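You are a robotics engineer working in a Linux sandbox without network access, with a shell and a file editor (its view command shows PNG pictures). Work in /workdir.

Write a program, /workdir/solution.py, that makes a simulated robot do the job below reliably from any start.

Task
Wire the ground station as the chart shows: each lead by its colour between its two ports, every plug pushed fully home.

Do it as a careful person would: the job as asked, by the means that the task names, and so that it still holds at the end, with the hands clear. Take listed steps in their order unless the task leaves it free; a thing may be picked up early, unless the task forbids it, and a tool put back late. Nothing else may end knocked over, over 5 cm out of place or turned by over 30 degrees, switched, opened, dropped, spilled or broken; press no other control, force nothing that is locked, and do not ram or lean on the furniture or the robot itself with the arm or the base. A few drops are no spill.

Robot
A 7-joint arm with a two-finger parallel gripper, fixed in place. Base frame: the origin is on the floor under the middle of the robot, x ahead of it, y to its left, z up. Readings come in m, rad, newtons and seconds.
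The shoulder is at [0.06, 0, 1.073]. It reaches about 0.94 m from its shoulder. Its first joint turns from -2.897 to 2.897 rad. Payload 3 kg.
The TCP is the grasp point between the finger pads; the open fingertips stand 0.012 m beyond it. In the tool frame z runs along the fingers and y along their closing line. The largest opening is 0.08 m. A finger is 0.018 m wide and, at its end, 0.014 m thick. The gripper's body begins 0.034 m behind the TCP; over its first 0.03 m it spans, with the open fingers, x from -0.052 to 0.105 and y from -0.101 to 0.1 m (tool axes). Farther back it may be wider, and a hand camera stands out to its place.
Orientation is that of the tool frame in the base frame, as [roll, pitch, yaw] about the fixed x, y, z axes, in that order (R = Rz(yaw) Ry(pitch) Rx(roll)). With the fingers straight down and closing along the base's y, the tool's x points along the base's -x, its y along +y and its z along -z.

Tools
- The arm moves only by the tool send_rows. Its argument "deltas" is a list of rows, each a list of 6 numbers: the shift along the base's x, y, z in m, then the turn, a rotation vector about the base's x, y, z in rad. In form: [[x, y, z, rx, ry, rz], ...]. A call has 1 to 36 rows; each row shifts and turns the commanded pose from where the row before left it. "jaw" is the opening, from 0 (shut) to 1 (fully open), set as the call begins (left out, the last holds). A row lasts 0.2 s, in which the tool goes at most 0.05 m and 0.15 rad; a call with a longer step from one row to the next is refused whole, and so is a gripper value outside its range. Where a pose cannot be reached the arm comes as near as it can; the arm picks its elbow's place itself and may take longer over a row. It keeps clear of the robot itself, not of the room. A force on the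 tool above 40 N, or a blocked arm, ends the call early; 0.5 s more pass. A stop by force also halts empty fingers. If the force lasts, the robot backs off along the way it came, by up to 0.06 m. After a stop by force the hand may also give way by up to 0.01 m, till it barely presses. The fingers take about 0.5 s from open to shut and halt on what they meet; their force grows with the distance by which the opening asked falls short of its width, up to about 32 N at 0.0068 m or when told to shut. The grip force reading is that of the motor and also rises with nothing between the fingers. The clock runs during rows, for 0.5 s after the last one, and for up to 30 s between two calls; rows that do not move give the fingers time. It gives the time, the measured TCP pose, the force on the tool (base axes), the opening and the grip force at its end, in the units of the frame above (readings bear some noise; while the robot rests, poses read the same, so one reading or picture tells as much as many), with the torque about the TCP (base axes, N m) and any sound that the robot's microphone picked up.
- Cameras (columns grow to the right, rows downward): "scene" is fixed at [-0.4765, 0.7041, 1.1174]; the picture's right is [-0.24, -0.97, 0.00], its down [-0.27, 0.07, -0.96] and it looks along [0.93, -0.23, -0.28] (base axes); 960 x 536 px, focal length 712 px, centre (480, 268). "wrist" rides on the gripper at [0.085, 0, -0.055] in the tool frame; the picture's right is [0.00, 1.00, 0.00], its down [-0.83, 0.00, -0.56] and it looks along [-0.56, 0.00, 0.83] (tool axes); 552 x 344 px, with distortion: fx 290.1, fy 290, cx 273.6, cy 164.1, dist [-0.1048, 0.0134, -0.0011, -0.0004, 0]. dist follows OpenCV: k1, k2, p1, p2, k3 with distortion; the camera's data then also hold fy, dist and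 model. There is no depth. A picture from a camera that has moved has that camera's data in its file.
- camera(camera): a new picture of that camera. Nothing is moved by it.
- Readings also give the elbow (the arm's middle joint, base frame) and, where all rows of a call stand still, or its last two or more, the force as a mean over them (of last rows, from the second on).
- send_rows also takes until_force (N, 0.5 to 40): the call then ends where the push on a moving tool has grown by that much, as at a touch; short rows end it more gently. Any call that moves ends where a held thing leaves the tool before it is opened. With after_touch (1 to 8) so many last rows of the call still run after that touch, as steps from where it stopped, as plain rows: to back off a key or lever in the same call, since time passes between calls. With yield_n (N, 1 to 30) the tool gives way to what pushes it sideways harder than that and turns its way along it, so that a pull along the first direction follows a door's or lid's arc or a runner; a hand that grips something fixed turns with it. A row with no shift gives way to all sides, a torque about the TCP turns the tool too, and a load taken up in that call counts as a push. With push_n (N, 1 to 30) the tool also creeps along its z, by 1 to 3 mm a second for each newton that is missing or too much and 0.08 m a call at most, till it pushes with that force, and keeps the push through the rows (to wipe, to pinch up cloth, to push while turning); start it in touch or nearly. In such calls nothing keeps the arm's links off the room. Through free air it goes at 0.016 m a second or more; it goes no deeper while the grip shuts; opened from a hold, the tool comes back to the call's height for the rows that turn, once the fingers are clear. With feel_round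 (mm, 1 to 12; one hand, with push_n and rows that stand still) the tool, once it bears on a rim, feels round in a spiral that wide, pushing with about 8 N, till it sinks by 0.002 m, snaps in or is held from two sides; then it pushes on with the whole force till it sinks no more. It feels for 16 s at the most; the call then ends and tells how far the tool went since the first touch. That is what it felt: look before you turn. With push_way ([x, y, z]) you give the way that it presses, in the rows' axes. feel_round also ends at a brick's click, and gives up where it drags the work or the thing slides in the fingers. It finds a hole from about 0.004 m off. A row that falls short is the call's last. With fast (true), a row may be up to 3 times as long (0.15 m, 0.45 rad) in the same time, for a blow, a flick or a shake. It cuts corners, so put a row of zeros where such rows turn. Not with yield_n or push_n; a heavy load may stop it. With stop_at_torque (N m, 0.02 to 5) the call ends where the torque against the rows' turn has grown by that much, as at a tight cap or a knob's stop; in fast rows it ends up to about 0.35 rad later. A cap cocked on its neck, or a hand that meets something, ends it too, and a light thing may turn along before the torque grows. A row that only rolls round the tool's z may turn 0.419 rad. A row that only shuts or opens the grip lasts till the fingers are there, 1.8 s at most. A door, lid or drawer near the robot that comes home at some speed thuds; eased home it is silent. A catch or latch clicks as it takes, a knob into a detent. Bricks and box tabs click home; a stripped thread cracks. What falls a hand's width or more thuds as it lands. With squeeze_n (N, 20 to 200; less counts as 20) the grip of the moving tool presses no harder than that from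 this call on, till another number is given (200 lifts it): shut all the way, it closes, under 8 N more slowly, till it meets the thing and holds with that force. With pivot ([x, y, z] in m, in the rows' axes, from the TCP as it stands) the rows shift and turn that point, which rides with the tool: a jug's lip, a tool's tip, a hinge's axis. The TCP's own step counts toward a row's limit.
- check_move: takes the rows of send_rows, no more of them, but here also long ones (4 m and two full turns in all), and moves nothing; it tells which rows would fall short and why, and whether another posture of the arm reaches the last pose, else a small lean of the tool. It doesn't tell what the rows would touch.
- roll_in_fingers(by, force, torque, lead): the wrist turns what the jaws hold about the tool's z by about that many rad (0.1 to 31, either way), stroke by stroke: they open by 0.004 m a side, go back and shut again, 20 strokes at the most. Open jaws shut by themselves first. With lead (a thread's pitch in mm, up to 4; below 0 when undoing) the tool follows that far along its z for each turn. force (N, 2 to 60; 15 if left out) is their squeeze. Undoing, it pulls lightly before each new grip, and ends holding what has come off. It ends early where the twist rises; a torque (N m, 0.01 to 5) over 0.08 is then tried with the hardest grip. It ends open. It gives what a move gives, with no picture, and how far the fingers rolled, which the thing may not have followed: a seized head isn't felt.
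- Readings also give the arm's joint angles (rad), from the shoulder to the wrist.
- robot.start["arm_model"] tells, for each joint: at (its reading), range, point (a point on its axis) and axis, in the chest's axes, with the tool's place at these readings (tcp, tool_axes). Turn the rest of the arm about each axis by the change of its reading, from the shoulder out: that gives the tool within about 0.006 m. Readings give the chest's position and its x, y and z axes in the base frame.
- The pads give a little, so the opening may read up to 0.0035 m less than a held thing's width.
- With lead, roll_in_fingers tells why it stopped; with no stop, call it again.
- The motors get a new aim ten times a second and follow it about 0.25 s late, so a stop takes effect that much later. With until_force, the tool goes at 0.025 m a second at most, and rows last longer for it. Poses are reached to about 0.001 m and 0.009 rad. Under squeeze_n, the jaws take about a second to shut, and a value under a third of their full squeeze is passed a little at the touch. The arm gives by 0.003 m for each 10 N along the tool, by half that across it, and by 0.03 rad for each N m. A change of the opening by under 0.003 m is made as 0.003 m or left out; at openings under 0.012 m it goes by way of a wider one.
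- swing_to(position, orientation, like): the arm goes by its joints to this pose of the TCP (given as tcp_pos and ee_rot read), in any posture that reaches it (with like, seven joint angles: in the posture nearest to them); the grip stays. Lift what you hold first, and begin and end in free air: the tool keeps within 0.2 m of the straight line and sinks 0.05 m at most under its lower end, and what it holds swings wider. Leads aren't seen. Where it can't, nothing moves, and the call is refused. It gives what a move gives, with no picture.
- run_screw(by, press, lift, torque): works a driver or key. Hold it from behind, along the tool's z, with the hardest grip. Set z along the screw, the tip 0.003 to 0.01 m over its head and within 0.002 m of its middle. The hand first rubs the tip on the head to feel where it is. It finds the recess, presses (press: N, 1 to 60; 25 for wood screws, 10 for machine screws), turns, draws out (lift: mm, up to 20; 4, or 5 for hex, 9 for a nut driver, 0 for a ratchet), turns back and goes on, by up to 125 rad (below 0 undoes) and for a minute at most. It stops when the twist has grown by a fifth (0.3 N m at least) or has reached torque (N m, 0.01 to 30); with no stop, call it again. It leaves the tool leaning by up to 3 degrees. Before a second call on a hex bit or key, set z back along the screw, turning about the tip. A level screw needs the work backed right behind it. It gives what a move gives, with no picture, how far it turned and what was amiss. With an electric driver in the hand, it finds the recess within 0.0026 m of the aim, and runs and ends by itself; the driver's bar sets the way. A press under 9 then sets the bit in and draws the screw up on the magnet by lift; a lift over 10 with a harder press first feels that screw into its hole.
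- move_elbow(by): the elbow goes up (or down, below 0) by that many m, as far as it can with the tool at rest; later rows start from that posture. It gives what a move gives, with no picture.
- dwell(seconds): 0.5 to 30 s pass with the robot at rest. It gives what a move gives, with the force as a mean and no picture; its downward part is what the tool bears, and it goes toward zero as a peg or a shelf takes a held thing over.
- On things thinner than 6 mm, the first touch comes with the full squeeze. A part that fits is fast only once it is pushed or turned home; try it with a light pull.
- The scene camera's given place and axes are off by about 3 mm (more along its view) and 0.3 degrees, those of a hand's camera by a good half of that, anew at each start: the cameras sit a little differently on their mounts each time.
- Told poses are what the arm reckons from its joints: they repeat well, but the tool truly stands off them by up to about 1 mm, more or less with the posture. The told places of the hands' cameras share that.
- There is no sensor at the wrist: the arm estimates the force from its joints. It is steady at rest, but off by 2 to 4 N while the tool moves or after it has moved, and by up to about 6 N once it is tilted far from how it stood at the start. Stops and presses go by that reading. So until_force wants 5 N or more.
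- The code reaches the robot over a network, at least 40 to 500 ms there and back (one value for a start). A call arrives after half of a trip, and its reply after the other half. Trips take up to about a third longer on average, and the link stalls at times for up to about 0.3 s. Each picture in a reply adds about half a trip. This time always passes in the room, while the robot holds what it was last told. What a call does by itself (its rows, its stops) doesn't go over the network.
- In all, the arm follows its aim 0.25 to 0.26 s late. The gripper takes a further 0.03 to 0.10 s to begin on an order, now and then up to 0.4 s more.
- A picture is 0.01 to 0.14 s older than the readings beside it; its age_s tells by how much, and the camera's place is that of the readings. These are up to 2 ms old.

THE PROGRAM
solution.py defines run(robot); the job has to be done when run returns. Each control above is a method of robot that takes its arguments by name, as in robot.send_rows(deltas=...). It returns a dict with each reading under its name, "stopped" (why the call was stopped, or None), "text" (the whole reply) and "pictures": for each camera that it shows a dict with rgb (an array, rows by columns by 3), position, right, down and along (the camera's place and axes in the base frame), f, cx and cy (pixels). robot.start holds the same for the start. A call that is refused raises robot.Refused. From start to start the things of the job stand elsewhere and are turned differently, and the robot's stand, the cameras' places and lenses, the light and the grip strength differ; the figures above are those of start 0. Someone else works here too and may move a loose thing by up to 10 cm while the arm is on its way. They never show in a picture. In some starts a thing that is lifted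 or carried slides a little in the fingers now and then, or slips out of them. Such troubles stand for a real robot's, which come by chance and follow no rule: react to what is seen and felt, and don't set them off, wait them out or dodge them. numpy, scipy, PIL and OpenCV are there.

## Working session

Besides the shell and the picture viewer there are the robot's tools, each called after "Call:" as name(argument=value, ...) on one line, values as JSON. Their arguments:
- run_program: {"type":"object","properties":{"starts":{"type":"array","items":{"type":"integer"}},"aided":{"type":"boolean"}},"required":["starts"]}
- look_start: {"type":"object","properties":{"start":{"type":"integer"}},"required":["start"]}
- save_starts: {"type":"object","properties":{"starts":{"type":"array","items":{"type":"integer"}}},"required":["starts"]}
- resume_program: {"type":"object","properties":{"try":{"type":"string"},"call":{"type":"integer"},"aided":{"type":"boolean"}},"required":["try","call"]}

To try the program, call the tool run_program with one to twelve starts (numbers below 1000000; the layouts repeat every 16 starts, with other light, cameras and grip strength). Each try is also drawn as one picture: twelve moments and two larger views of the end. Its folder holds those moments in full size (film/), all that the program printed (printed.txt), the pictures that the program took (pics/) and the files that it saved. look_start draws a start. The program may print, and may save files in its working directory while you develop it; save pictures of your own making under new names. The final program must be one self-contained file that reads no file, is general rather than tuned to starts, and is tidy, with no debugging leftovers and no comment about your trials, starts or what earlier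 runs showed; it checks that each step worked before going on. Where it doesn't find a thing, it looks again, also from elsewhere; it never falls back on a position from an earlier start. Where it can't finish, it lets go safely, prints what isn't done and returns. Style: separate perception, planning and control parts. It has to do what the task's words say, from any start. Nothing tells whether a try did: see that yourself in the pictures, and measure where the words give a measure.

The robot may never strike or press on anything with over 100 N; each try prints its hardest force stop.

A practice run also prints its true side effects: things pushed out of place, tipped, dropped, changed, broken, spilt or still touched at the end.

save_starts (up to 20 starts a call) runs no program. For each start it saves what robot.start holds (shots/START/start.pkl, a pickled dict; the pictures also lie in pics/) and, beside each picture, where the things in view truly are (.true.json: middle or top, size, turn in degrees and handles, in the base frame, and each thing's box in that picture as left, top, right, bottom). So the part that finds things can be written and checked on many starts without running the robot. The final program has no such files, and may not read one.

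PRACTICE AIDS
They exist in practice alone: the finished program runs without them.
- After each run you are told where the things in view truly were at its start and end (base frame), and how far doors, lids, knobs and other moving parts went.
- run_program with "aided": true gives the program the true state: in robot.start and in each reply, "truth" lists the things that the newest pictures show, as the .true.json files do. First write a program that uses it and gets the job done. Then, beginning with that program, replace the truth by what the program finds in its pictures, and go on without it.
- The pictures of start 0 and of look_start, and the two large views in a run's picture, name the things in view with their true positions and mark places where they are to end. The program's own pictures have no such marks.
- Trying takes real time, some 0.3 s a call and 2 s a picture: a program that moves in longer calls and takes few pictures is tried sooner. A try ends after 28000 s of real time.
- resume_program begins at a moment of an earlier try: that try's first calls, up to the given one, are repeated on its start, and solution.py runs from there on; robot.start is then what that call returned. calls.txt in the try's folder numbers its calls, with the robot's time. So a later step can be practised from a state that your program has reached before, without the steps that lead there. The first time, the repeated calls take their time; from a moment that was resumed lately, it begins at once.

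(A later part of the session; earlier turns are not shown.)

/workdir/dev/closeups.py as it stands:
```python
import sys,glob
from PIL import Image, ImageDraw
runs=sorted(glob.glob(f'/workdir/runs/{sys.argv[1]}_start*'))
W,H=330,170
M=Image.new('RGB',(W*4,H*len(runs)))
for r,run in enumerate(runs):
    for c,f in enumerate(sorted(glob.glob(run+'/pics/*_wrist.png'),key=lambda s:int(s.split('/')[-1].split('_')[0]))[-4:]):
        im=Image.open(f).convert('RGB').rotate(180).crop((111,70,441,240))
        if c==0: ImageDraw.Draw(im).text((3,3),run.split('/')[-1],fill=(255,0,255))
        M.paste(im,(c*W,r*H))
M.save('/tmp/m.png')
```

Call:
run_program(starts=[802408,273929,655370,91531,460812,984013,17614,352015])

```text
start 802408: the program ran to its end; ended at 880 s after 431 calls; force stops 0; side effects: none; picture: runs/059_start802408/film.png
truly, at the start (base frame, m): red lead middle [0.433, 0.198, 0.743]; red plug middle [0.556, 0.188, 0.746], turned -109.0 degrees; red plug middle [0.537, 0.131, 0.746], turned -109.0 degrees; white lead middle [0.513, 0.036, 0.743]; white plug middle [0.631, 0.079, 0.746], turned -84.0 degrees; white plug middle [0.637, 0.019, 0.746], turned -84.0 degrees; green lead middle [0.442, -0.085, 0.743]; green plug middle [0.564, -0.069, 0.746], turned -96.0 degrees; green plug middle [0.558, -0.129, 0.746], turned -96.0 degrees; yellow lead middle [0.426, -0.25, 0.744]; yellow plug middle [0.543, -0.203, 0.746], turned -83.0 degrees; yellow plug middle [0.549, -0.255, 0.746], turned -77.0 degrees; blue lead middle [0.43, -0.307, 0.744]; blue plug middle [0.553, -0.332, 0.746], turned -114.0 degrees; blue plug middle [0.523, -0.383, 0.746], turned -117.0 degrees
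truly, at the end (base frame, m): red lead middle [0.585, -0.171, 0.768]; red plug middle [0.671, -0.31, 0.776], turned -90.0 degrees; red plug middle [0.671, -0.034, 0.776], turned -90.0 degrees; white lead middle [0.565, -0.282, 0.767]; white plug middle [0.673, -0.358, 0.776], turned -90.0 degrees; white plug middle [0.673, -0.21, 0.776], turned -90.0 degrees; green lead middle [0.556, 0.127, 0.754]; green plug middle [0.671, 0.194, 0.776], turned -90.0 degrees; green plug middle [0.67, 0.058, 0.775], turned -90.0 degrees; yellow lead middle [0.588, -0.009, 0.764]; yellow plug middle [0.673, -0.164, 0.776], turned 90.0 degrees; yellow plug middle [0.673, 0.146, 0.776], turned -89.0 degrees; blue lead middle [0.555, -0.057, 0.763]; blue plug middle [0.671, 0.012, 0.776], turned 78.0 degrees; blue plug middle [0.671, -0.118, 0.776], turned -90.0 degrees
All five leads are wired as the chart shows.

start 273929: the program ran to its end; ended at 932 s after 420 calls; force stops 0; side effects: none; picture: runs/059_start273929/film.png
truly, at the start (base frame, m): red lead middle [0.13, 0.485, 0.743]; red plug middle [0.157, 0.606, 0.746], turned -25.0 degrees; red plug middle [0.209, 0.578, 0.746], turned -29.0 degrees; white lead middle [0.231, 0.497, 0.743]; white plug middle [0.293, 0.606, 0.746], turned -39.0 degrees; white plug middle [0.337, 0.565, 0.746], turned -45.0 degrees; green lead middle [0.299, 0.387, 0.743]; green plug middle [0.372, 0.486, 0.746], turned -51.0 degrees; green plug middle [0.41, 0.44, 0.746], turned -51.0 degrees; yellow lead middle [0.225, 0.294, 0.741]; yellow plug middle [0.297, 0.397, 0.747], turned -48.0 degrees; yellow plug middle [0.336, 0.352, 0.746], turned -49.0 degrees; blue lead middle [0.385, 0.156, 0.742];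 blue plug middle [0.453, 0.259, 0.746], turned -48.0 degrees; blue plug middle [0.494, 0.214, 0.746], turned -48.0 degrees
truly, at the end (base frame, m): red lead middle [0.421, 0.393, 0.759]; red plug middle [0.392, 0.556, 0.775], turned -45.0 degrees; red plug middle [0.587, 0.361, 0.776], turned -45.0 degrees; white lead middle [0.492, 0.307, 0.767]; white plug middle [0.623, 0.329, 0.776], turned -45.0 degrees; white plug middle [0.518, 0.433, 0.776], turned -16.0 degrees; green lead middle [0.196, 0.591, 0.755]; green plug middle [0.231, 0.718, 0.776], turned -45.0 degrees; green plug middle [0.327, 0.621, 0.776], turned -45.0 degrees; yellow lead middle [0.316, 0.515, 0.759]; yellow plug middle [0.267, 0.685, 0.776], turned -45.0 degrees; yellow plug middle [0.486, 0.466, 0.776], turned -45.0 degrees; blue lead middle [0.324, 0.462, 0.755]; blue plug middle [0.36, 0.589, 0.775], turned -45.0 degrees; blue plug middle [0.452, 0.497, 0.776], turned -45.0 degrees
All five leads are wired as the chart shows.

start 655370: the program ran to its end; ended at 860 s after 427 calls; force stops 0; side effects: none; picture: runs/059_start655370/film.png
truly, at the start (base frame, m): red lead middle [0.125, 0.749, 0.743]; red plug middle [0.223, 0.825, 0.746], turned -67.0 degrees; red plug middle [0.247, 0.77, 0.746], turned -67.0 degrees; white lead middle [0.332, 0.513, 0.745]; white plug middle [0.343, 0.639, 0.746], turned -17.0 degrees; white plug middle [0.399, 0.617, 0.746], turned -18.0 degrees; green lead middle [0.358, 0.466, 0.743]; green plug middle [0.448, 0.55, 0.746], turned -58.0 degrees; green plug middle [0.477, 0.497, 0.746], turned -63.0 degrees; yellow lead middle [0.439, 0.364, 0.743]; yellow plug middle [0.53, 0.45, 0.746], turned -60.0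 degrees; yellow plug middle [0.56, 0.398, 0.746], turned -60.0 degrees; blue lead middle [0.5, 0.273, 0.743]; blue plug middle [0.597, 0.349, 0.746], turned -66.0 degrees; blue plug middle [0.621, 0.294, 0.746], turned -66.0 degrees
truly, at the end (base frame, m): red lead middle [0.499, 0.464, 0.767]; red plug middle [0.657, 0.431, 0.776], turned -45.0 degrees; red plug middle [0.463, 0.626, 0.776], turned -45.0 degrees; white lead middle [0.563, 0.378, 0.767]; white plug middle [0.694, 0.399, 0.776], turned -45.0 degrees; white plug middle [0.589, 0.504, 0.776], turned 81.0 degrees; green lead middle [0.269, 0.659, 0.755]; green plug middle [0.302, 0.788, 0.776], turned -45.0 degrees; green plug middle [0.398, 0.692, 0.776], turned -45.0 degrees; yellow lead middle [0.386, 0.587, 0.759]; yellow plug middle [0.337, 0.756, 0.776], turned -45.0 degrees; yellow plug middle [0.556, 0.537, 0.776], turned -45.0 degrees; blue lead middle [0.397, 0.53, 0.757]; blue plug middle [0.43, 0.66, 0.776], turned -45.0 degrees; blue plug middle [0.522, 0.568, 0.776], turned -45.0 degrees
All five leads are wired as the chart shows.

start 91531: the program ran to its end; ended at 961 s after 447 calls; force stops 0; side effects: none; picture: runs/059_start91531/film.png
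truly, at the start (base frame, m): red lead middle [0.137, 0.588, 0.743]; red plug middle [0.208, 0.689, 0.746], turned -49.0 degrees; red plug middle [0.247, 0.644, 0.746], turned -49.0 degrees; white lead middle [0.337, 0.478, 0.743]; white plug middle [0.402, 0.585, 0.746], turned -45.0 degrees; white plug middle [0.445, 0.543, 0.746], turned -45.0 degrees; green lead middle [0.352, 0.448, 0.743]; green plug middle [0.415, 0.554, 0.746], turned -45.0 degrees; green plug middle [0.457, 0.511, 0.746], turned -46.0 degrees; yellow lead middle [0.371, 0.335, 0.743]; yellow plug middle [0.422, 0.45, 0.746], turned -38.0 degrees; yellow plug middle [0.469, 0.413, 0.746], turned -38.0 degrees; blue lead middle [0.498, 0.382, 0.743]; blue plug middle [0.538, 0.501, 0.746], turned -38.0 degrees; blue plug middle [0.585, 0.464, 0.746], turned -38.0 degrees
truly, at the end (base frame, m): red lead middle [0.498, 0.467, 0.766]; red plug middle [0.658, 0.432, 0.775], turned -45.0 degrees; red plug middle [0.463, 0.627, 0.776], turned -45.0 degrees; white lead middle [0.562, 0.368, 0.755]; white plug middle [0.589, 0.504, 0.776], turned -45.0 degrees; white plug middle [0.694, 0.4, 0.776], turned -45.0 degrees; green lead middle [0.268, 0.66, 0.756]; green plug middle [0.302, 0.788, 0.776], turned -45.0 degrees; green plug middle [0.398, 0.692, 0.776], turned -45.0 degrees; yellow lead middle [0.386, 0.587, 0.759]; yellow plug middle [0.337, 0.756, 0.776], turned -45.0 degrees; yellow plug middle [0.556, 0.537, 0.776], turned -45.0 degrees; blue lead middle [0.402, 0.526, 0.756]; blue plug middle [0.43, 0.66, 0.776], turned -45.0 degrees; blue plug middle [0.522, 0.568, 0.776], turned -45.0 degrees
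All five leads are wired as the chart shows.

start 460812: the program ran to its end; ended at 936 s after 454 calls; force stops 0; side effects: none; picture: runs/059_start460812/film.png
truly, at the start (base frame, m): red lead middle [0.148, 0.615, 0.743]; red plug middle [0.178, 0.734, 0.746], turned -28.0 degrees; red plug middle [0.231, 0.706, 0.746], turned -28.0 degrees; white lead middle [0.225, 0.484, 0.743]; white plug middle [0.257, 0.605, 0.746], turned -29.0 degrees; white plug middle [0.31, 0.577, 0.746], turned -29.0 degrees; green lead middle [0.359, 0.436, 0.743]; green plug middle [0.381, 0.557, 0.746], turned -28.0 degrees; green plug middle [0.434, 0.528, 0.746], turned -28.0 degrees; yellow lead middle [0.334, 0.327, 0.743]; yellow plug middle [0.391, 0.438, 0.746], turned -41.0 degrees; yellow plug middle [0.436, 0.399, 0.746], turned -41.0 degrees; blue lead middle [0.45, 0.2, 0.743]; blue plug middle [0.485, 0.318, 0.746], turned -31.0 degrees; blue plug middle [0.537, 0.287, 0.746], turned -31.0 degrees
truly, at the end (base frame, m): red lead middle [0.433, 0.463, 0.765]; red plug middle [0.587, 0.432, 0.776], turned -45.0 degrees; red plug middle [0.392, 0.627, 0.776], turned -45.0 degrees; white lead middle [0.492, 0.377, 0.767]; white plug middle [0.623, 0.399, 0.776], turned -45.0 degrees; white plug middle [0.517, 0.503, 0.776], turned -43.0 degrees; green lead middle [0.209, 0.657, 0.772]; green plug middle [0.327, 0.692, 0.776], turned 134.0 degrees; green plug middle [0.231, 0.788, 0.776], turned -45.0 degrees; yellow lead middle [0.314, 0.587, 0.759]; yellow plug middle [0.267, 0.756, 0.776], turned -45.0 degrees; yellow plug middle [0.486, 0.537, 0.776], turned -45.0 degrees; blue lead middle [0.327, 0.529, 0.756]; blue plug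 middle [0.36, 0.659, 0.776], turned -45.0 degrees; blue plug middle [0.452, 0.568, 0.776], turned -45.0 degrees
All five leads are wired as the chart shows.

start 984013: the program ran to its end; ended at 815 s after 424 calls; force stops 0; side effects: none; picture: runs/059_start984013/film.png
truly, at the start (base frame, m): red lead middle [0.189, 0.699, 0.743]; red plug middle [0.271, 0.791, 0.746], turned -56.0 degrees; red plug middle [0.305, 0.741, 0.746], turned -56.0 degrees; white lead middle [0.301, 0.552, 0.743]; white plug middle [0.382, 0.647, 0.746], turned -55.0 degrees; white plug middle [0.417, 0.598, 0.746], turned -55.0 degrees; green lead middle [0.378, 0.425, 0.743]; green plug middle [0.444, 0.529, 0.746], turned -47.0 degrees; green plug middle [0.485, 0.485, 0.746], turned -47.0 degrees; yellow lead middle [0.516, 0.301, 0.743]; yellow plug middle [0.555, 0.42, 0.746], turned -32.0 degrees; yellow plug middle [0.606, 0.388, 0.746], turned -32.0 degrees; blue lead middle [0.567, 0.209, 0.743]; blue plug middle [0.643, 0.306, 0.746], turned -52.0 degrees; blue plug middle [0.68, 0.259, 0.746], turned -52.0 degrees
truly, at the end (base frame, m): red lead middle [0.535, 0.433, 0.767]; red plug middle [0.693, 0.396, 0.776], turned -45.0 degrees; red plug middle [0.498, 0.592, 0.776], turned -45.0 degrees; white lead middle [0.598, 0.342, 0.767]; white plug middle [0.729, 0.364, 0.776], turned -45.0 degrees; white plug middle [0.624, 0.469, 0.776], turned 131.0 degrees; green lead middle [0.303, 0.625, 0.756]; green plug middle [0.337, 0.753, 0.776], turned -45.0 degrees; green plug middle [0.433, 0.657, 0.776], turned -45.0 degrees; yellow lead middle [0.421, 0.552, 0.759]; yellow plug middle [0.373, 0.72, 0.776], turned -45.0 degrees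; yellow plug middle [0.592, 0.501, 0.776], turned -45.0 degrees; blue lead middle [0.431, 0.496, 0.757]; blue plug middle [0.466, 0.624, 0.776], turned -45.0 degrees; blue plug middle [0.558, 0.532, 0.776], turned -45.0 degrees
All five leads are wired as the chart shows.

start 17614: the program ran to its end; ended at 946 s after 435 calls; force stops 0; side effects: none; picture: runs/059_start17614/film.png
truly, at the start (base frame, m): red lead middle [0.175, 0.479, 0.745]; red plug middle [0.198, 0.6, 0.746], turned -26.0 degrees; red plug middle [0.249, 0.577, 0.747], turned -23.0 degrees; white lead middle [0.202, 0.455, 0.744]; white plug middle [0.308, 0.522, 0.746], turned -72.0 degrees; white plug middle [0.327, 0.465, 0.746], turned -67.0 degrees; green lead middle [0.362, 0.268, 0.743]; green plug middle [0.361, 0.392, 0.746], turned -14.0 degrees; green plug middle [0.419, 0.377, 0.746], turned -14.0 degrees; yellow lead middle [0.486, 0.204, 0.744]; yellow plug middle [0.466, 0.329, 0.746], turned -6.0 degrees; yellow plug middle [0.526, 0.321, 0.746], turned -7.0 degrees; blue lead middle [0.471, 0.185, 0.745]; blue plug middle [0.579, 0.244, 0.747], turned -76.0 degrees; blue plug middle [0.595, 0.186, 0.746], turned -76.0 degrees
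truly, at the end (base frame, m): red lead middle [0.495, 0.326, 0.765]; red plug middle [0.658, 0.29, 0.776], turned -45.0 degrees; red plug middle [0.463, 0.486, 0.776], turned -85.0 degrees; white lead middle [0.559, 0.228, 0.757]; white plug middle [0.589, 0.363, 0.776], turned -45.0 degrees; white plug middle [0.694, 0.258, 0.776], turned -45.0 degrees; green lead middle [0.267, 0.519, 0.757]; green plug middle [0.302, 0.647, 0.776], turned -45.0 degrees; green plug middle [0.398, 0.551, 0.776], turned -45.0 degrees; yellow lead middle [0.387, 0.447, 0.768]; yellow plug middle [0.556, 0.395, 0.776], turned 135.0 degrees; yellow plug middle [0.337, 0.614, 0.776], turned -45.0 degrees; blue lead middle [0.399, 0.389, 0.767]; blue plug middle [0.43, 0.518, 0.776], turned 135.0 degrees; blue plug middle [0.522, 0.426, 0.776], turned -45.0 degrees
All five leads are wired as the chart shows.

start 352015: the program ran to its end; ended at 859 s after 434 calls; force stops 0; side effects: none; picture: runs/059_start352015/film.png
truly, at the start (base frame, m): red lead middle [-0.001, 0.594, 0.743]; red plug middle [0.107, 0.652, 0.746], turned -76.0 degrees; red plug middle [0.122, 0.594, 0.746], turned -76.0 degrees; white lead middle [0.188, 0.434, 0.743]; white plug middle [0.264, 0.534, 0.746], turned -51.0 degrees; white plug middle [0.302, 0.487, 0.746], turned -51.0 degrees; green lead middle [0.236, 0.3, 0.745]; green plug middle [0.286, 0.414, 0.747], turned -34.0 degrees; green plug middle [0.327, 0.381, 0.749], turned -36.0 degrees; yellow lead middle [0.288, 0.351, 0.743]; yellow plug middle [0.397, 0.414, 0.746], turned -74.0 degrees; yellow plug middle [0.413, 0.356, 0.746], turned -74.0 degrees; blue lead middle [0.402, 0.239, 0.743]; blue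 plug middle [0.479, 0.335, 0.746], turned -53.0 degrees; blue plug middle [0.515, 0.287, 0.746], turned -53.0 degrees
truly, at the end (base frame, m): red lead middle [0.393, 0.363, 0.767]; red plug middle [0.552, 0.326, 0.776], turned -45.0 degrees; red plug middle [0.357, 0.521, 0.776], turned -45.0 degrees; white lead middle [0.456, 0.26, 0.757]; white plug middle [0.483, 0.398, 0.776], turned -45.0 degrees; white plug middle [0.588, 0.293, 0.776], turned -45.0 degrees; green lead middle [0.161, 0.555, 0.755]; green plug middle [0.196, 0.682, 0.776], turned -45.0 degrees; green plug middle [0.292, 0.586, 0.776], turned -45.0 degrees; yellow lead middle [0.279, 0.481, 0.758]; yellow plug middle [0.231, 0.65, 0.776], turned -45.0 degrees; yellow plug middle [0.45, 0.43, 0.776], turned -45.0 degrees; blue lead middle [0.291, 0.424, 0.756]; blue plug middle [0.324, 0.553, 0.776], turned -45.0 degrees; blue plug middle [0.416, 0.462, 0.776], turned -45.0 degrees
All five leads are wired as the chart shows.
```

```bash
cd /workdir; python3 dev/closeups.py 058; cp /tmp/m.png /tmp/m58.png; python3 dev/closeups.py 059; cp /tmp/m.png /tmp/m59.png; python3 dev/steps.py 058 059; md5sum solution.py old/final_055.py runs/059_start352015/solution.py
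```

```text
903 15 R12@038 R15@064 W12@094 W15@119 G16@147 G18@174 Y25@204 Y8@242 Y21@260 B20@292 B21@323 W26@354 W21@392 R26@423 R20@460 7
314 13 R19@038 W12@075 W14@100 G21@127 G19@160 Y20@191 Y18@222 B21@251 B22@284 W25@316 W19@353 R24@382 R19@418 7
109 14 R12@038 R15@064 W12@095 W15@120 G21@147 G21@182 Y21@214 Y19@247 B16@276 B18@303 W22@332 W21@366 R19@397 R18@426 7
016 14 R12@039 R14@067 W12@095 W14@121 G18@148 G17@178 Y22@206 Y21@240 B21@272 B19@304 W23@334 W20@369 R17@399 R21@427 7
822 14 R11@038 R14@063 W16@092 W15@123 G20@151 G19@183 Y22@214 Y19@248 B20@278 B18@309 W26@337 W17@375 R17@402 R22@429 7
420 13 R12@038 R14@064 W17@093 G21@126 G21@160 Y18@193 Y21@223 B18@255 B20@284 W28@315 W19@355 R23@384 R19@418 7
057 14 R12@037 R14@063 W12@092 W14@117 G21@143 G19@177 Y25@207 Y20@245 B24@276 B20@312 W22@342 W19@375 R18@404 R21@433 7
443 13 R12@039 R15@067 W16@097 G24@128 G22@166 Y17@200 Y18@228 B19@257 B21@287 ?22@319 W17@352 R18@379 R20@408 7
614 13 R16@038 W17@071 G21@103 G21@137 Y25@170 Y28@208 Y25@248 B20@284 B18@315 W25@344 W17@380 R26@407 R17@444 7
929 13 R16@041 W13@074 W13@100 G23@126 G22@162 Y19@196 Y22@226 B21@259 B19@291 W25@321 W18@357 R27@385 R21@424 7
015 14 R11@037 R14@062 W12@091 W15@117 G27@144 G22@185 Y22@219 Y22@252 B17@285 B19@313 W26@342 W22@380 R17@412 R20@440 7
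812 15 R12@038 R15@064 W11@094 W14@118 G26@144 G17@184 Y22@213 Y19@246 B15@276 B18@302 B20@330 W26@361 W20@398 R19@428 R23@457 7
370 14 R12@037 R15@063 W18@092 W13@127 G20@151 G18@184 Y19@213 Y17@243 B22@271 B22@304 W26@336 W21@374 R18@405 R18@434 7
408 14 R11@037 R13@062 W13@090 W14@117 G20@144 G23@176 Y26@210 Y20@249 B20@282 B21@313 W24@344 W18@380 R18@408 R20@436 7
531 15 B16@037 R11@070 R14@095 W16@123 W13@152 G20@177 G20@208 Y19@239 Y21@269 B21@301 B16@333 W22@359 W19@392 R21@421 R21@453 7
013 14 R13@037 R14@065 W12@094 W14@120 G20@147 G20@180 Y20@211 Y17@243 B21@271 B19@303 W25@332 W20@369 R21@400 R20@431 7
28d91a25aa6f6bdb018c9ed847bdd063  solution.py
28d91a25aa6f6bdb018c9ed847bdd063  old/final_055.py
28d91a25aa6f6bdb018c9ed847bdd063  runs/059_start352015/solution.py
```

View /tmp/m58.png

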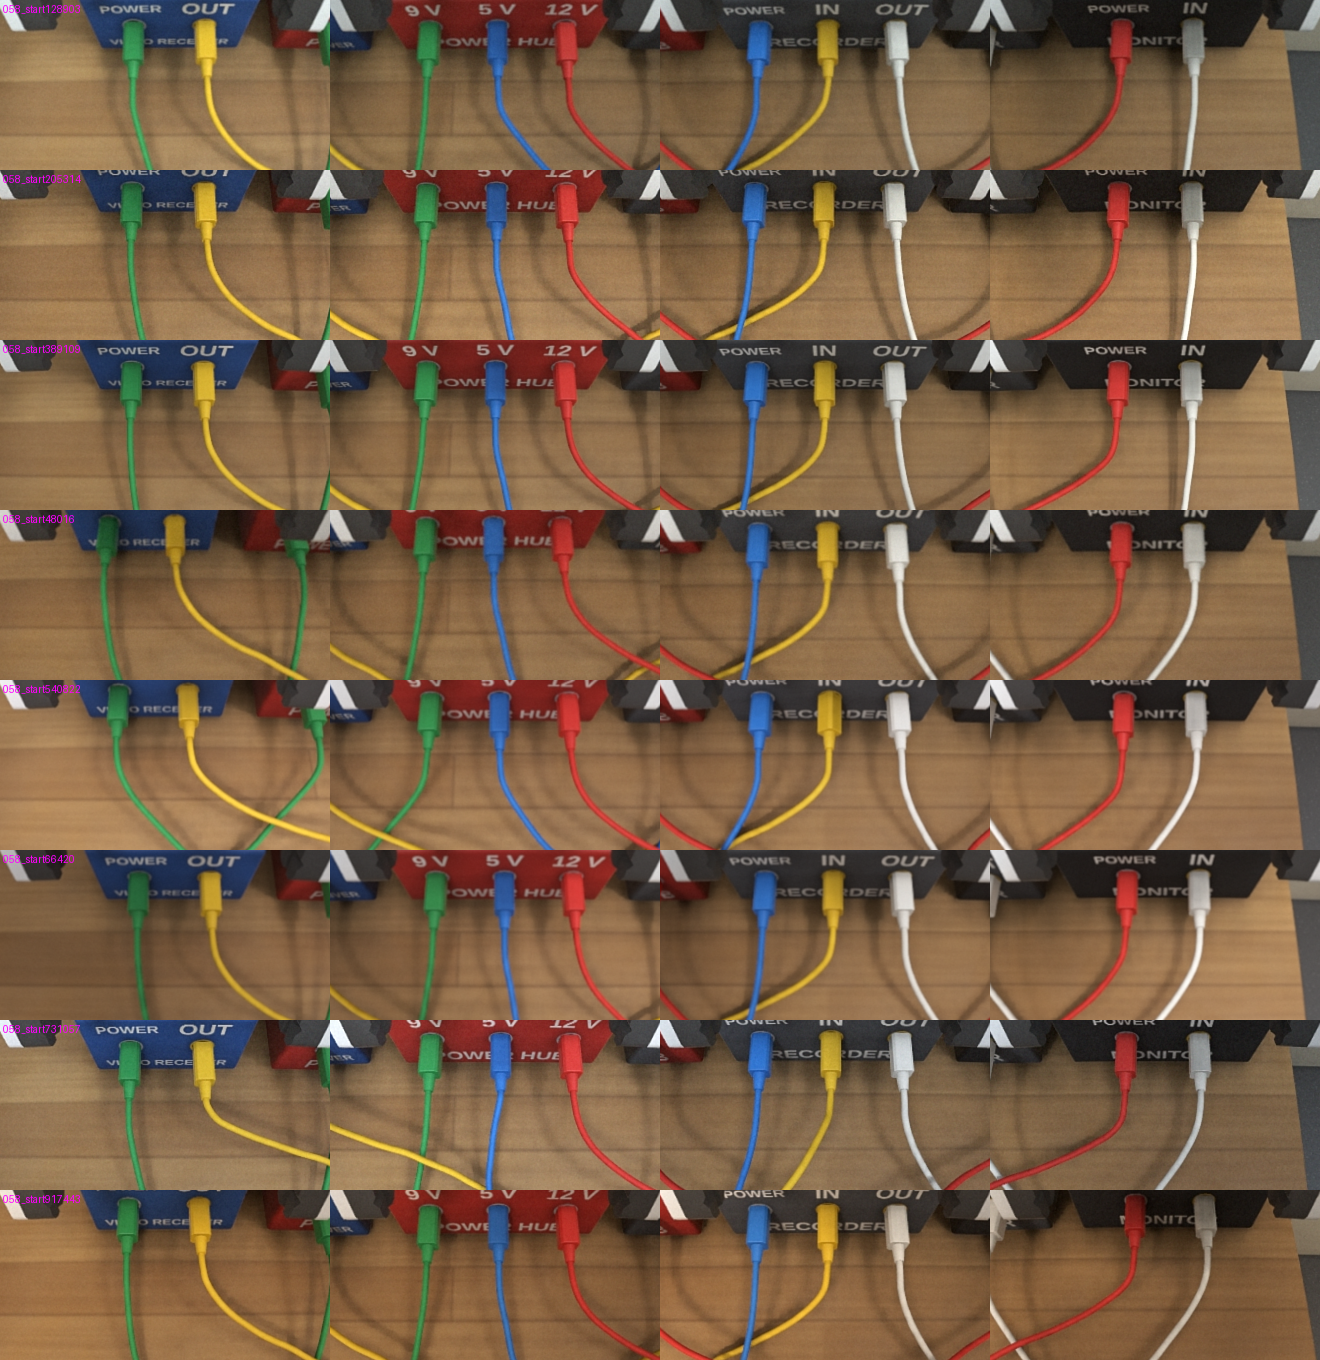

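View /tmp/m59.png

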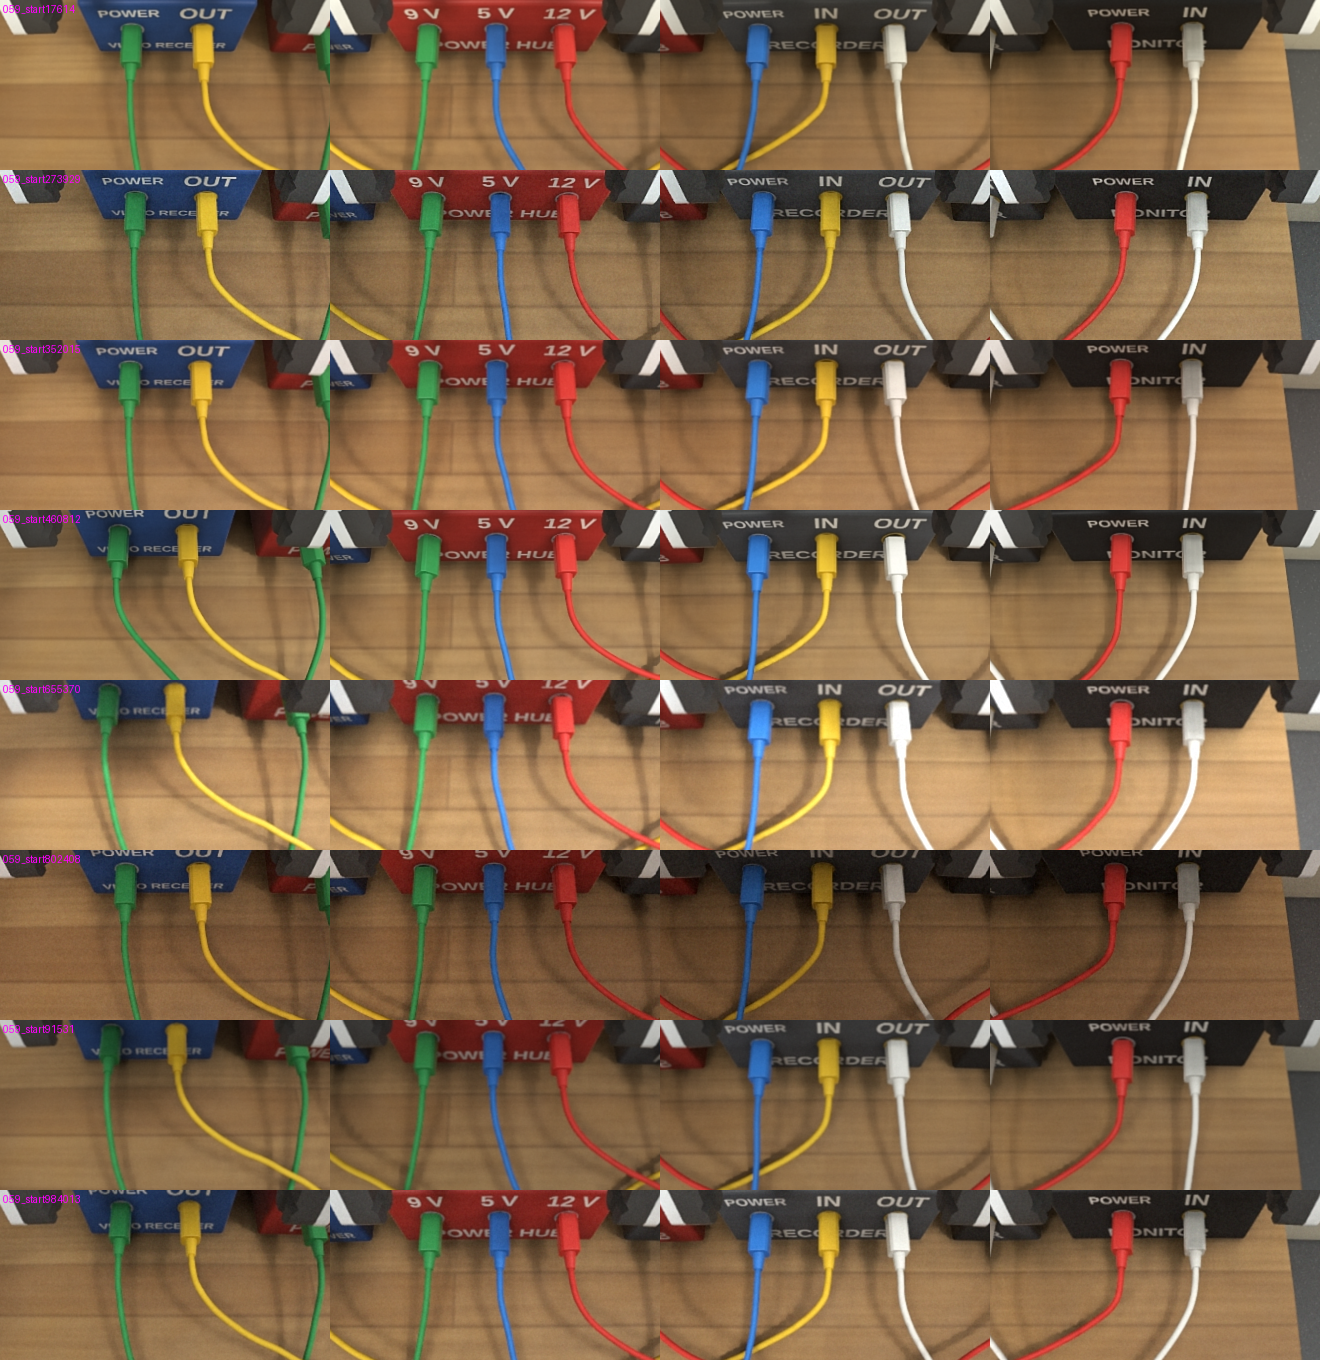

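```bash
cd /workdir && python3 - <<'E'
import glob
from PIL import Image, ImageDraw
items=[('059_start460812',-2),('056_start300',-2),('059_start655370',-1),('059_start655370',-3),('056_start298',-1),('056_start298',-3)]
M=Image.new('RGB',(1440,1080))
for k,(r,i) in enumerate(items):
    f=sorted(glob.glob(f'runs/{r}/pics/*_wrist.png'),key=lambda s:int(s.split('/')[-1].split('_')[0]))[i]
    im=Image.open(f).convert('RGB').rotate(180).crop((190,70,370,160)).resize((720,360),Image.LANCZOS)
    ImageDraw.Draw(im).text((3,3),r,fill=(255,0,255))
    M.paste(im,((k%2)*720,(k//2)*360))
M.save('/tmp/z.png')
E
cat dev/replay.py; cat dev/debug.py | head -60; grep -h "^insp" runs/0[2-5]*/printed.txt | tr ' ' '\n' | grep : | sed 's/.*://; s/\/.*//' | python3 -c "
import sys,numpy as np
v=np.array([float(x) for x in sys.stdin]);print(len(v),np.percentile(v,[0,1,5,25,50,75,95,99,100]))"
```

```text
import sys,glob,json,numpy as np,cv2
sys.path.insert(0,'/workdir'); sys.dont_write_bytecode=True
import solution as S
from scipy.spatial.transform import Rotation
np.set_printoptions(precision=4,suppress=True,linewidth=160)
def wrist_views(run,n=None):
    out=[]
    for f in sorted(glob.glob(run+'/pics/*_wrist.json'),key=lambda s:int(s.split('/')[-1].split('_')[0]))[1:n]:
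        j=json.load(open(f)); rgb=cv2.imread(f[:-4]+'png')[...,::-1]
        v=S.View.of(dict(j,rgb=rgb))
        a=np.arctan2(0.56,0.83); a=ANG
        tool=v.axes@np.array([[0,1,0],[-np.cos(a),0,-np.sin(a)],[-np.sin(a),0,np.cos(a)]])
        tcp=v.position-tool@np.array([0.085,0,-0.055])
        pose=S.Pose.of(dict(ee_rot=Rotation.from_matrix(tool).as_euler('xyz'),tcp_pos=tcp),0.4)
        v.hand=(pose,0.0799); out.append(v)
    return out
def scene(run):
    f=run+'/pics/000_scene.json'
    return S.View.of(dict(json.load(open(f)),rgb=cv2.imread(f[:-4]+'png')[...,::-1]))
j=json.load(open('/workdir/start0/pics/000_wrist.json')); ANG=np.arctan2(abs(j['along'][0]),abs(j['along'][2]))
if __name__=='__main__':
    run=sys.argv[1]; V=wrist_views(run,28)
    print(ANG,S.find_row(scene(run)))
    for k in (0,9,18):
        views=V[k:k+9]; row=S.find_row(views[0]); print('row',row)
        st=S.place_devices(views[0],row); print([(s.origin,round(s.yaw,3)) for s in st.stands])
        mount=np.zeros(6)
        for reach in (0.012,0.003):
            print([sorted(S.sight_rings(v.corrected(mount),st,reach)) for v in views])
            st,mount,counts=S.adjust(views,st,mount,reach); print(mount,counts,[(s.origin,round(s.yaw,3)) for s in st.stands])

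import pickle, traceback
TRUTH, PICS, MAPS, STATE, LINES = [], [], [], {}, []
def LOG(*a):
    LINES.append(' '.join(str(x) for x in a))
def SHOW(st,p):
    l=st.row.local(p.centre)*1e3
    return f"({l[0]:.0f},{l[1]:.0f} y{np.degrees(wrap(p.yaw-st.row.yaw)):.0f}"+(f" z{l[2]:.0f} p{np.degrees(p.pitch):.0f}" if l[2]>7.3 else "")+f" m{p.match*100:.0f})"
def VERSUS(colour,centre,axes):
    T=[t for t in TRUTH if t['name']==colour+' plug']
    if not T: return ''
    mid=centre+axes[:,0]*(0.001 if colour in('white','yellow') else -0.001)
    t=min(T,key=lambda t:np.linalg.norm(t['centre']-mid)); yaw=np.arctan2(axes[1,0],axes[0,0])
    e=Stand(np.array(t['centre']),yaw).local(mid)*1e3
    return f"[err r{e[0]:.1f} o{e[1]:.1f} u{e[2]:.1f} yaw{np.degrees(wrap(yaw-np.radians(t['yaw']+90))):.0f} pitch{np.degrees(np.arcsin(axes[2,0])):.1f} true tilt{t['tilt']}]"
def HOLD(h,pose):
    return f'{(h.offset*1e3).round(1)} {np.degrees(h.pitch):.0f}'
_run=run
def run(robot):
    try:
        _run(robot)
    except Exception:
        LOG(traceback.format_exc()); print(traceback.format_exc()[-500:])
    job=STATE.pop('job')
    print('seated',job.planner and len(job.planner.seated),'t',job.arm.reading['time_s'],'surveys',len(MAPS))
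    open('log.txt','w').write('\n'.join(LINES)+'\n')
    pickle.dump(dict(STATE,pics=PICS),open('state.pkl','wb'))
    ims=[]
    for M in MAPS:
        right,out=np.meshgrid(np.arange(-0.3,0.68,0.0022),np.arange(-0.03,0.39,0.0022)); P=M.row.at(right,out,0.003)
        im=np.zeros(P.shape,np.uint8); near=np.full(right.shape,9.)
        for s in M.sights:
            d=np.linalg.norm(P-s.view.position,axis=2); use=(s.view.sample((1-s.fingers).astype(np.float32),P)>0.99)&(d<near)
            im[use]=s.view.sample(s.view.rgb,P)[use].clip(0,255); near[use]=d[use]
        cv2.putText(im,str(len(ims)),(5,20),0,0.7,(255,0,255),2); ims.append(im)
    if ims:
        ims+=[0*ims[0]]*(-len(ims)%4)
        cv2.imwrite('maps.png',np.vstack([np.hstack(ims[k:k+4]) for k in range(0,len(ims),4)])[...,::-1])Traceback (most recent call last):
  File "<string>", line 3, in <module>
    v=np.array([float(x) for x in sys.stdin]);print(len(v),np.percentile(v,[0,1,5,25,50,75,95,99,100]))
                                                           ~~~~~~~~~~~~~^^^^^^^^^^^^^^^^^^^^^^^^^^^^^^
    return _quantile_unchecked(
        a, q, axis, out, overwrite_input, method, keepdims, weights)
    return _ureduce(a,
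                    func=_quantile_ureduce_func,
    ...<5 lines>...
                    overwrite_input=overwrite_input,
                    method=method)
    r = func(a, **kwargs)
    result = _quantile(arr,
                       quantiles=q,
    ...<2 lines>...
                       out=out,
                       weights=wgt)
    slices_having_nans = np.isnan(arr[-1, ...])
                                  ~~~^^^^^^^^^
IndexError: index -1 is out of bounds for axis 0 with size 0
```

View /tmp/z.png

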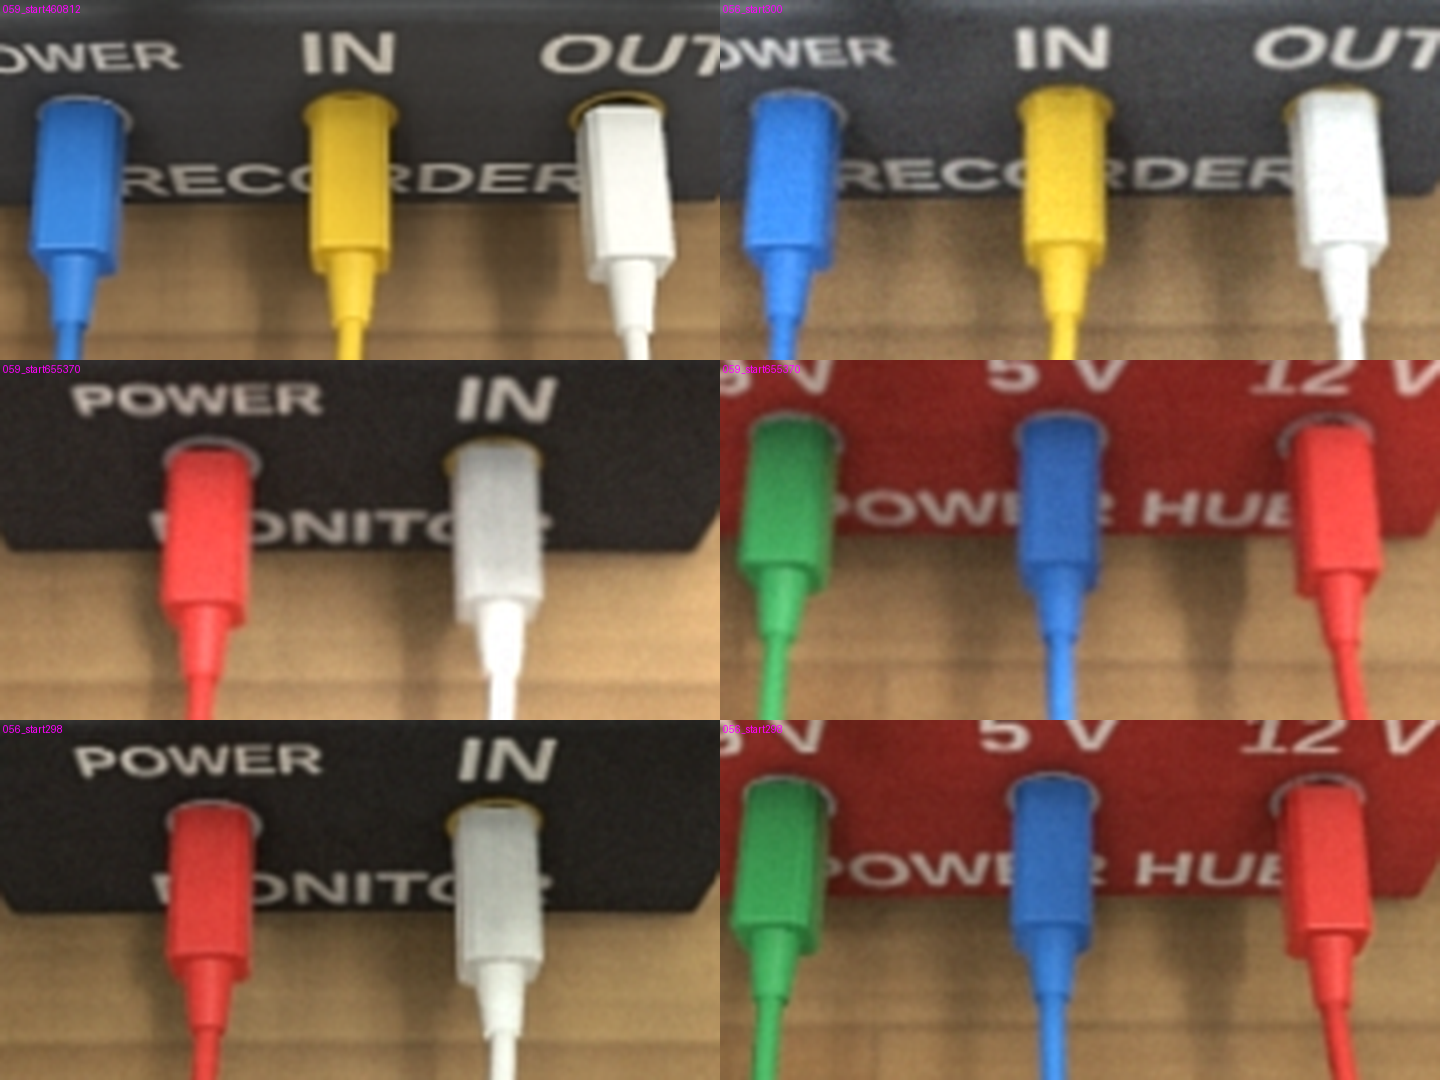

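```bash
cd /workdir && ls runs | cut -c1-3 | uniq -c | tr '\n' ' '; echo; ls runs/*/log.txt | wc -l; python3 - <<'E'
import glob,re,numpy as np
rows=[]
for f in sorted(glob.glob('runs/0[2-5]*/log.txt')):
    L=open(f).read().split('\n')
    ins={}
    for l in L:
        if l.startswith('insp'):
            for m in re.finditer(r'(\d):(-?[\d.]+)/(\d+)',l): ins.setdefault(int(m[1]),float(m[2]))
    if len(ins)==10:
        v=np.array([ins[k] for k in range(10)]); rows.append((f,v))
V=np.array([v for _,v in rows]); print(V.shape)
print(np.median(V,0)); print(np.percentile(V,[1,5,25,50,75,95,99,100]))
D=V-np.median(V,0); D-=np.median(D,1)[:,None]
print(np.percentile(D,[1,5,25,50,75,90,95,99,100]).round(2))
for (f,v),d in zip(rows,D):
    if d.max()>0.7: print(f,v,d.argmax())
E
```

```text
      1 002       1 003       1 004       1 005       2 006       1 008       2 009       8 010       1 011       1 012      12 013       2 014       8 015       4 016       8 017       1 018       1 019       1 020       1 021       1 022       8 023       1 024       6 025       1 026       6 027       8 028       8 029       1 030       1 031       1 032       1 033       1 034       1 035       1 036       1 037       1 038       6 039       6 040       8 041       8 042       4 053       4 054       8 055       8 056       8 057       8 058       8 059 
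80
(38, 10)
[-0.1  -0.5  -0.3  -0.1  -2.   -1.1  -1.1  -1.25 -0.7  -1.2 ]
[-2.4 -2.1 -1.2 -0.8 -0.3  0.2  0.6  3.3]
[-0.76 -0.48 -0.15  0.    0.2   0.35  0.5   0.97  4.03]
runs/023_start168/log.txt [ 0.  -0.2 -0.6  0.4 -2.5 -1.1 -1.2 -1.4  0.1 -1.2] 8
runs/023_start182/log.txt [-0.  -0.3 -0.5 -0.5 -1.7 -0.2 -0.5 -1.  -0.8 -1.8] 5
runs/025_start182/log.txt [-0.2 -0.6 -0.8 -0.5 -2.1 -0.1 -0.9 -1.2 -0.2 -1. ] 5
runs/025_start193/log.txt [ 0.6 -0.  -0.1 -0.2 -2.   3.3 -0.4 -0.9 -0.5 -0.8] 5
runs/027_start209/log.txt [-0.  -0.7  0.3  0.5 -1.2 -0.5 -0.7 -0.9  1.4  0.3] 8
runs/054_start1040/log.txt [ 0.2 -0.3 -0.5 -0.4 -2.  -1.4 -1.5  0.2 -1.  -1.2] 7
runs/054_start8/log.txt [-0.1 -0.3 -0.3  0.6 -2.1 -0.9 -1.  -1.3  0.4 -0.7] 8
```

```bash
cd /workdir && grep -n -B12 -A3 "done True" runs/054_start1040/log.txt | cut -c1-190 | sed -n 1,70p
```

```text
157- send 1 {} t 266.6 err [ 0.3 -0.4 -1.1] 0.007 F [ 0.4 -0.4  1.6] w 0.012   q [ 1.3  1.2  0.   1.  -0.2  0.8  0.6] 
158-  at [ 0.4 14.1 -0.1] [ 0.6 -0.   1.6] 0
159- send 1 {'until_force': 7} t 268.0 err [-6.5 -6.3 -0.8] 0.01 F [-1.1 -2.7  2.3] w 0.012  stopped in row 1: the force on the tool changed by as much as was asked; the commanded pose now l
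160-  at [-0.3  8.   0.2] [1.1 2.7 2.3] 0
161- send 8 {'push_n': 20} t 270.3 err [ 5.5  5.4 -0.3] 0.008 F [ -9.6 -18.    6.1] w 0.012 snap  q [ 1.3  1.3  0.   0.8 -0.2  0.9  0.6] 
162-  at [-0.3  0.3 -0.1] [ 6.  19.5  6.1] [ -7.6 -14.2   5.1]
163-  at [-0.3  0.3 -0.1] [ 6.  19.5  6.1] [ -7.6 -14.2   5.1]
164-  at [-0.3  0.3 -0.1] [ 6.  19.5  6.1] [ -7.6 -14.2   5.1]
165-  at [-0.3  0.3 -0.1] [ 6.  19.5  6.1] [ -7.6 -14.2   5.1]
166-  at [-0.3  0.3 -0.1] [ 6.  19.5  6.1] [ -7.6 -14.2   5.1]
167- send 1 {} t 271.1 err [ 1.5  2.6 -0.8] 0.006 F [-4.9 -4.1  0.8] w 0.012   q [ 1.3  1.3  0.   0.8 -0.2  0.9  0.6] 
168-  at [-0.1  0.3  0. ] [-0.6  6.4  0.8] 0
169: done True snap 0.0003
170-  at [-0.1  0.3  0. ] [-0.6  6.4  0.8] 0
171- send 1 {'jaw': 0.29} t 272.4 err [ 0.1  0.  -0.1] 0.003 F [-0.6 -2.8  1.3] w 0.0229   q [ 1.3  1.3  0.   0.8 -0.2  0.9  0.6] 
172- send 3 {} t 273.6 err [1.9 0.1 1.1] 0.007 F [-0.2 -0.8  0.7] w 0.0229   q [ 1.3  1.1  0.   1.  -0.2  0.9  0.6] 
--
200- send 1 {} t 314.6 err [1.9 0.2 0.6] 0.014 F [ 0.4 -1.  -0.6] w 0.012   q [ 1.1  0.9  0.1  1.4 -0.3  0.6  0.5] 
201-  at [ 0.2 12.5  0.3] [ 1.   0.4 -0.6] 0
202- send 1 {'until_force': 7} t 315.8 err [-5.5 -6.7 -0.3] 0.011 F [-0.3 -0.5 -2.2] w 0.012  stopped in row 1: the force on the tool changed by as much as was asked; the commanded pose now 
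203-  at [-0.1  9.1 -0.6] [ 0.1  0.6 -2.2] 0
204- send 8 {'push_n': 20} t 318.0 err [6.8 7.1 0. ] 0.006 F [-12.4 -15.9   3.4] w 0.012 snap  q [ 1.1  1.   0.1  1.3 -0.2  0.6  0.5] 
205-  at [-0.3 -0.7 -0.6] [ 2.5 20.   3.4] [ -8.2 -10.2   1.4]
206-  at [-0.3 -0.7 -0.6] [ 2.5 20.   3.4] [ -8.2 -10.2   1.4]
207-  at [-0.3 -0.7 -0.6] [ 2.5 20.   3.4] [ -8.2 -10.2   1.4]
208-  at [-0.3 -0.7 -0.6] [ 2.5 20.   3.4] [ -8.2 -10.2   1.4]
209-  at [-0.3 -0.7 -0.6] [ 2.5 20.   3.4] [ -8.2 -10.2   1.4]
210- send 1 {} t 318.9 err [ 1.9  2.3 -0.5] 0.006 F [-5.3 -6.2 -0.6] w 0.012   q [ 1.1  1.   0.1  1.4 -0.3  0.6  0.5] 
211-  at [-0.2 -0.6 -0.6] [ 0.6  8.1 -0.6] 0
212: done True snap -0.0006
213-  at [-0.2 -0.6 -0.6] [ 0.6  8.1 -0.6] 0
214- send 1 {'jaw': 0.29} t 320.8 err [0.1 0.1 0.2] 0.002 F [ 1.5 -0.1  0.7] w 0.0229   q [ 1.1  1.   0.1  1.4 -0.3  0.6  0.5] 
215- send 3 {} t 322.1 err [2.  1.1 1.3] 0.017 F [ 0.  -1.1  0.8] w 0.0229   q [ 1.   0.9  0.1  1.4 -0.2  0.6  0.5] 
--
241- send 1 {'until_force': 7} t 366.6 err [-0.3 -0.4 -0.1] 0.005 F [-2.3 -1.9  0.9] w 0.012   q [ 1.2  1.1  0.1  1.2 -0.2  0.7  0.6] 
242-  at [ 0.1 18.5 -0.1] [-0.3  3.   0.9] 0
243- send 1 {'until_force': 7} t 368.2 err [-5.6 -5.  -0.1] 0.005 F [ 0.3 -0.1  1.4] w 0.012  stopped in row 1: the force on the tool changed by as much as was asked; the commanded pose now 
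244-  at [-0.4  6.  -0.1] [ 0.3 -0.1  1.4] 0
245- send 8 {'push_n': 20} t 370.4 err [4.2 4.2 0.1] 0.006 F [-10.1 -15.5   8. ] w 0.012 snap  q [ 1.2  1.1  0.1  1.1 -0.2  0.8  0.6] 
246-  at [-0.4  0.1 -0. ] [ 3.8 18.1  8. ] [ -8.5 -13.5   7. ]
247-  at [-0.4  0.1 -0. ] [ 3.8 18.1  8. ] [ -8.5 -13.5   7. ]
248-  at [-0.4  0.1 -0. ] [ 3.8 18.1  8. ] [ -8.5 -13.5   7. ]
249-  at [-0.4  0.1 -0. ] [ 3.8 18.1  8. ] [ -8.5 -13.5   7. ]
250-  at [-0.4  0.1 -0. ] [ 3.8 18.1  8. ] [ -8.5 -13.5   7. ]
251- send 1 {} t 371.3 err [ 1.6  2.1 -1.3] 0.009 F [-6.1 -5.5  3.7] w 0.012   q [ 1.2  1.1  0.1  1.1 -0.2  0.8  0.6] 
252-  at [-0.2  0.1 -0.1] [-0.4  8.2  3.7] 0
253: done True snap 0.0001
254-  at [-0.2  0.1 -0.1] [-0.4  8.2  3.7] 0
255- send 1 {'jaw': 0.29} t 373.0 err [-0.1  0.   0. ] 0.0 F [-0.9  0.2  3.4] w 0.0229   q [ 1.2  1.1  0.1  1.1 -0.2  0.8  0.6] 
256- send 3 {} t 374.2 err [3.  1.5 0.5] 0.0 F [0.9 1.4 1.7] w 0.0229   q [ 1.2  1.   0.1  1.2 -0.2  0.8  0.6] 
--
287- send 1 {} t 415.4 err [2.2 0.9 0. ] 0.016 F [-1.8 -1.2  1.6] w 0.012   q [ 0.7  0.8  0.2  1.7 -0.3  0.4  0.2] 
288-  at [ 0.5 15.8 -0.7] [-0.4  2.1  1.6] 0
289- send 1 {'until_force': 7} t 416.9 err [-2.1 -2.1  0.1] 0.007 F [2.2 3.3 0. ] w 0.012  stopped in row 1: the force on the tool changed by as much as was asked; the commanded pose now lie
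290-  at [-0.3  4.2 -0.6] [-0.8 -3.9  0. ] 0
291- send 8 {'push_n': 20} t 419.2 err [2.9 2.8 0.1] 0.005 F [-15.3 -14.8   7.9] w 0.012 snap  q [ 0.7  0.9  0.2  1.6 -0.3  0.5  0.2] 
292-  at [-0.3  0.2 -0.5] [-0.4 21.3  7.9] [-11.8 -11.3   6.3]
293-  at [-0.3  0.2 -0.5] [-0.4 21.3  7.9] [-11.8 -11.3   6.3]
294-  at [-0.3  0.2 -0.5] [-0.4 21.3  7.9] [-11.8 -11.3   6.3]
295-  at [-0.3  0.2 -0.5] [-0.4 21.3  7.9] [-11.8 -11.3   6.3]
296-  at [-0.3  0.2 -0.5] [-0.4 21.3  7.9] [-11.8 -11.3   6.3]
297- send 1 {} t 420.0 err [ 2.4  2.2 -1.1] 0.007 F [-7.7 -6.7  3.3] w 0.012   q [ 0.7  0.9  0.2  1.6 -0.3  0.5  0.2] 
298-  at [-0.2  0.1 -0.4] [-0.7 10.2  3.3] 0
299: done True snap 0.0001
300-  at [-0.2  0.1 -0.4] [-0.7 10.2  3.3] 0
301- send 1 {'jaw': 0.29} t 421.5 err [-0.1  0.  -0.1] 0.002 F [-0.6 -0.6  1.9] w 0.0231   q [ 0.7  0.9  0.2  1.6 -0.3  0.5  0.2] 
302- send 3 {} t 422.8 err [2.  1.6 1. ] 0.011 F [0.  0.3 1.3] w 0.0231   q [ 0.7  0.8  0.2  1.7 -0.3  0.5  0.2] 
--
330- send 1 {} t 474.0 err [0.6 1.2 1.2] 0.017 F [0.8 0.1 2.9] w 0.012   q [ 0.9  0.9  0.2  1.5 -0.4  0.5  0.5] 
331-  at [-0.1 12.7 -0.2] [ 0.5 -0.6  2.9] 0
```

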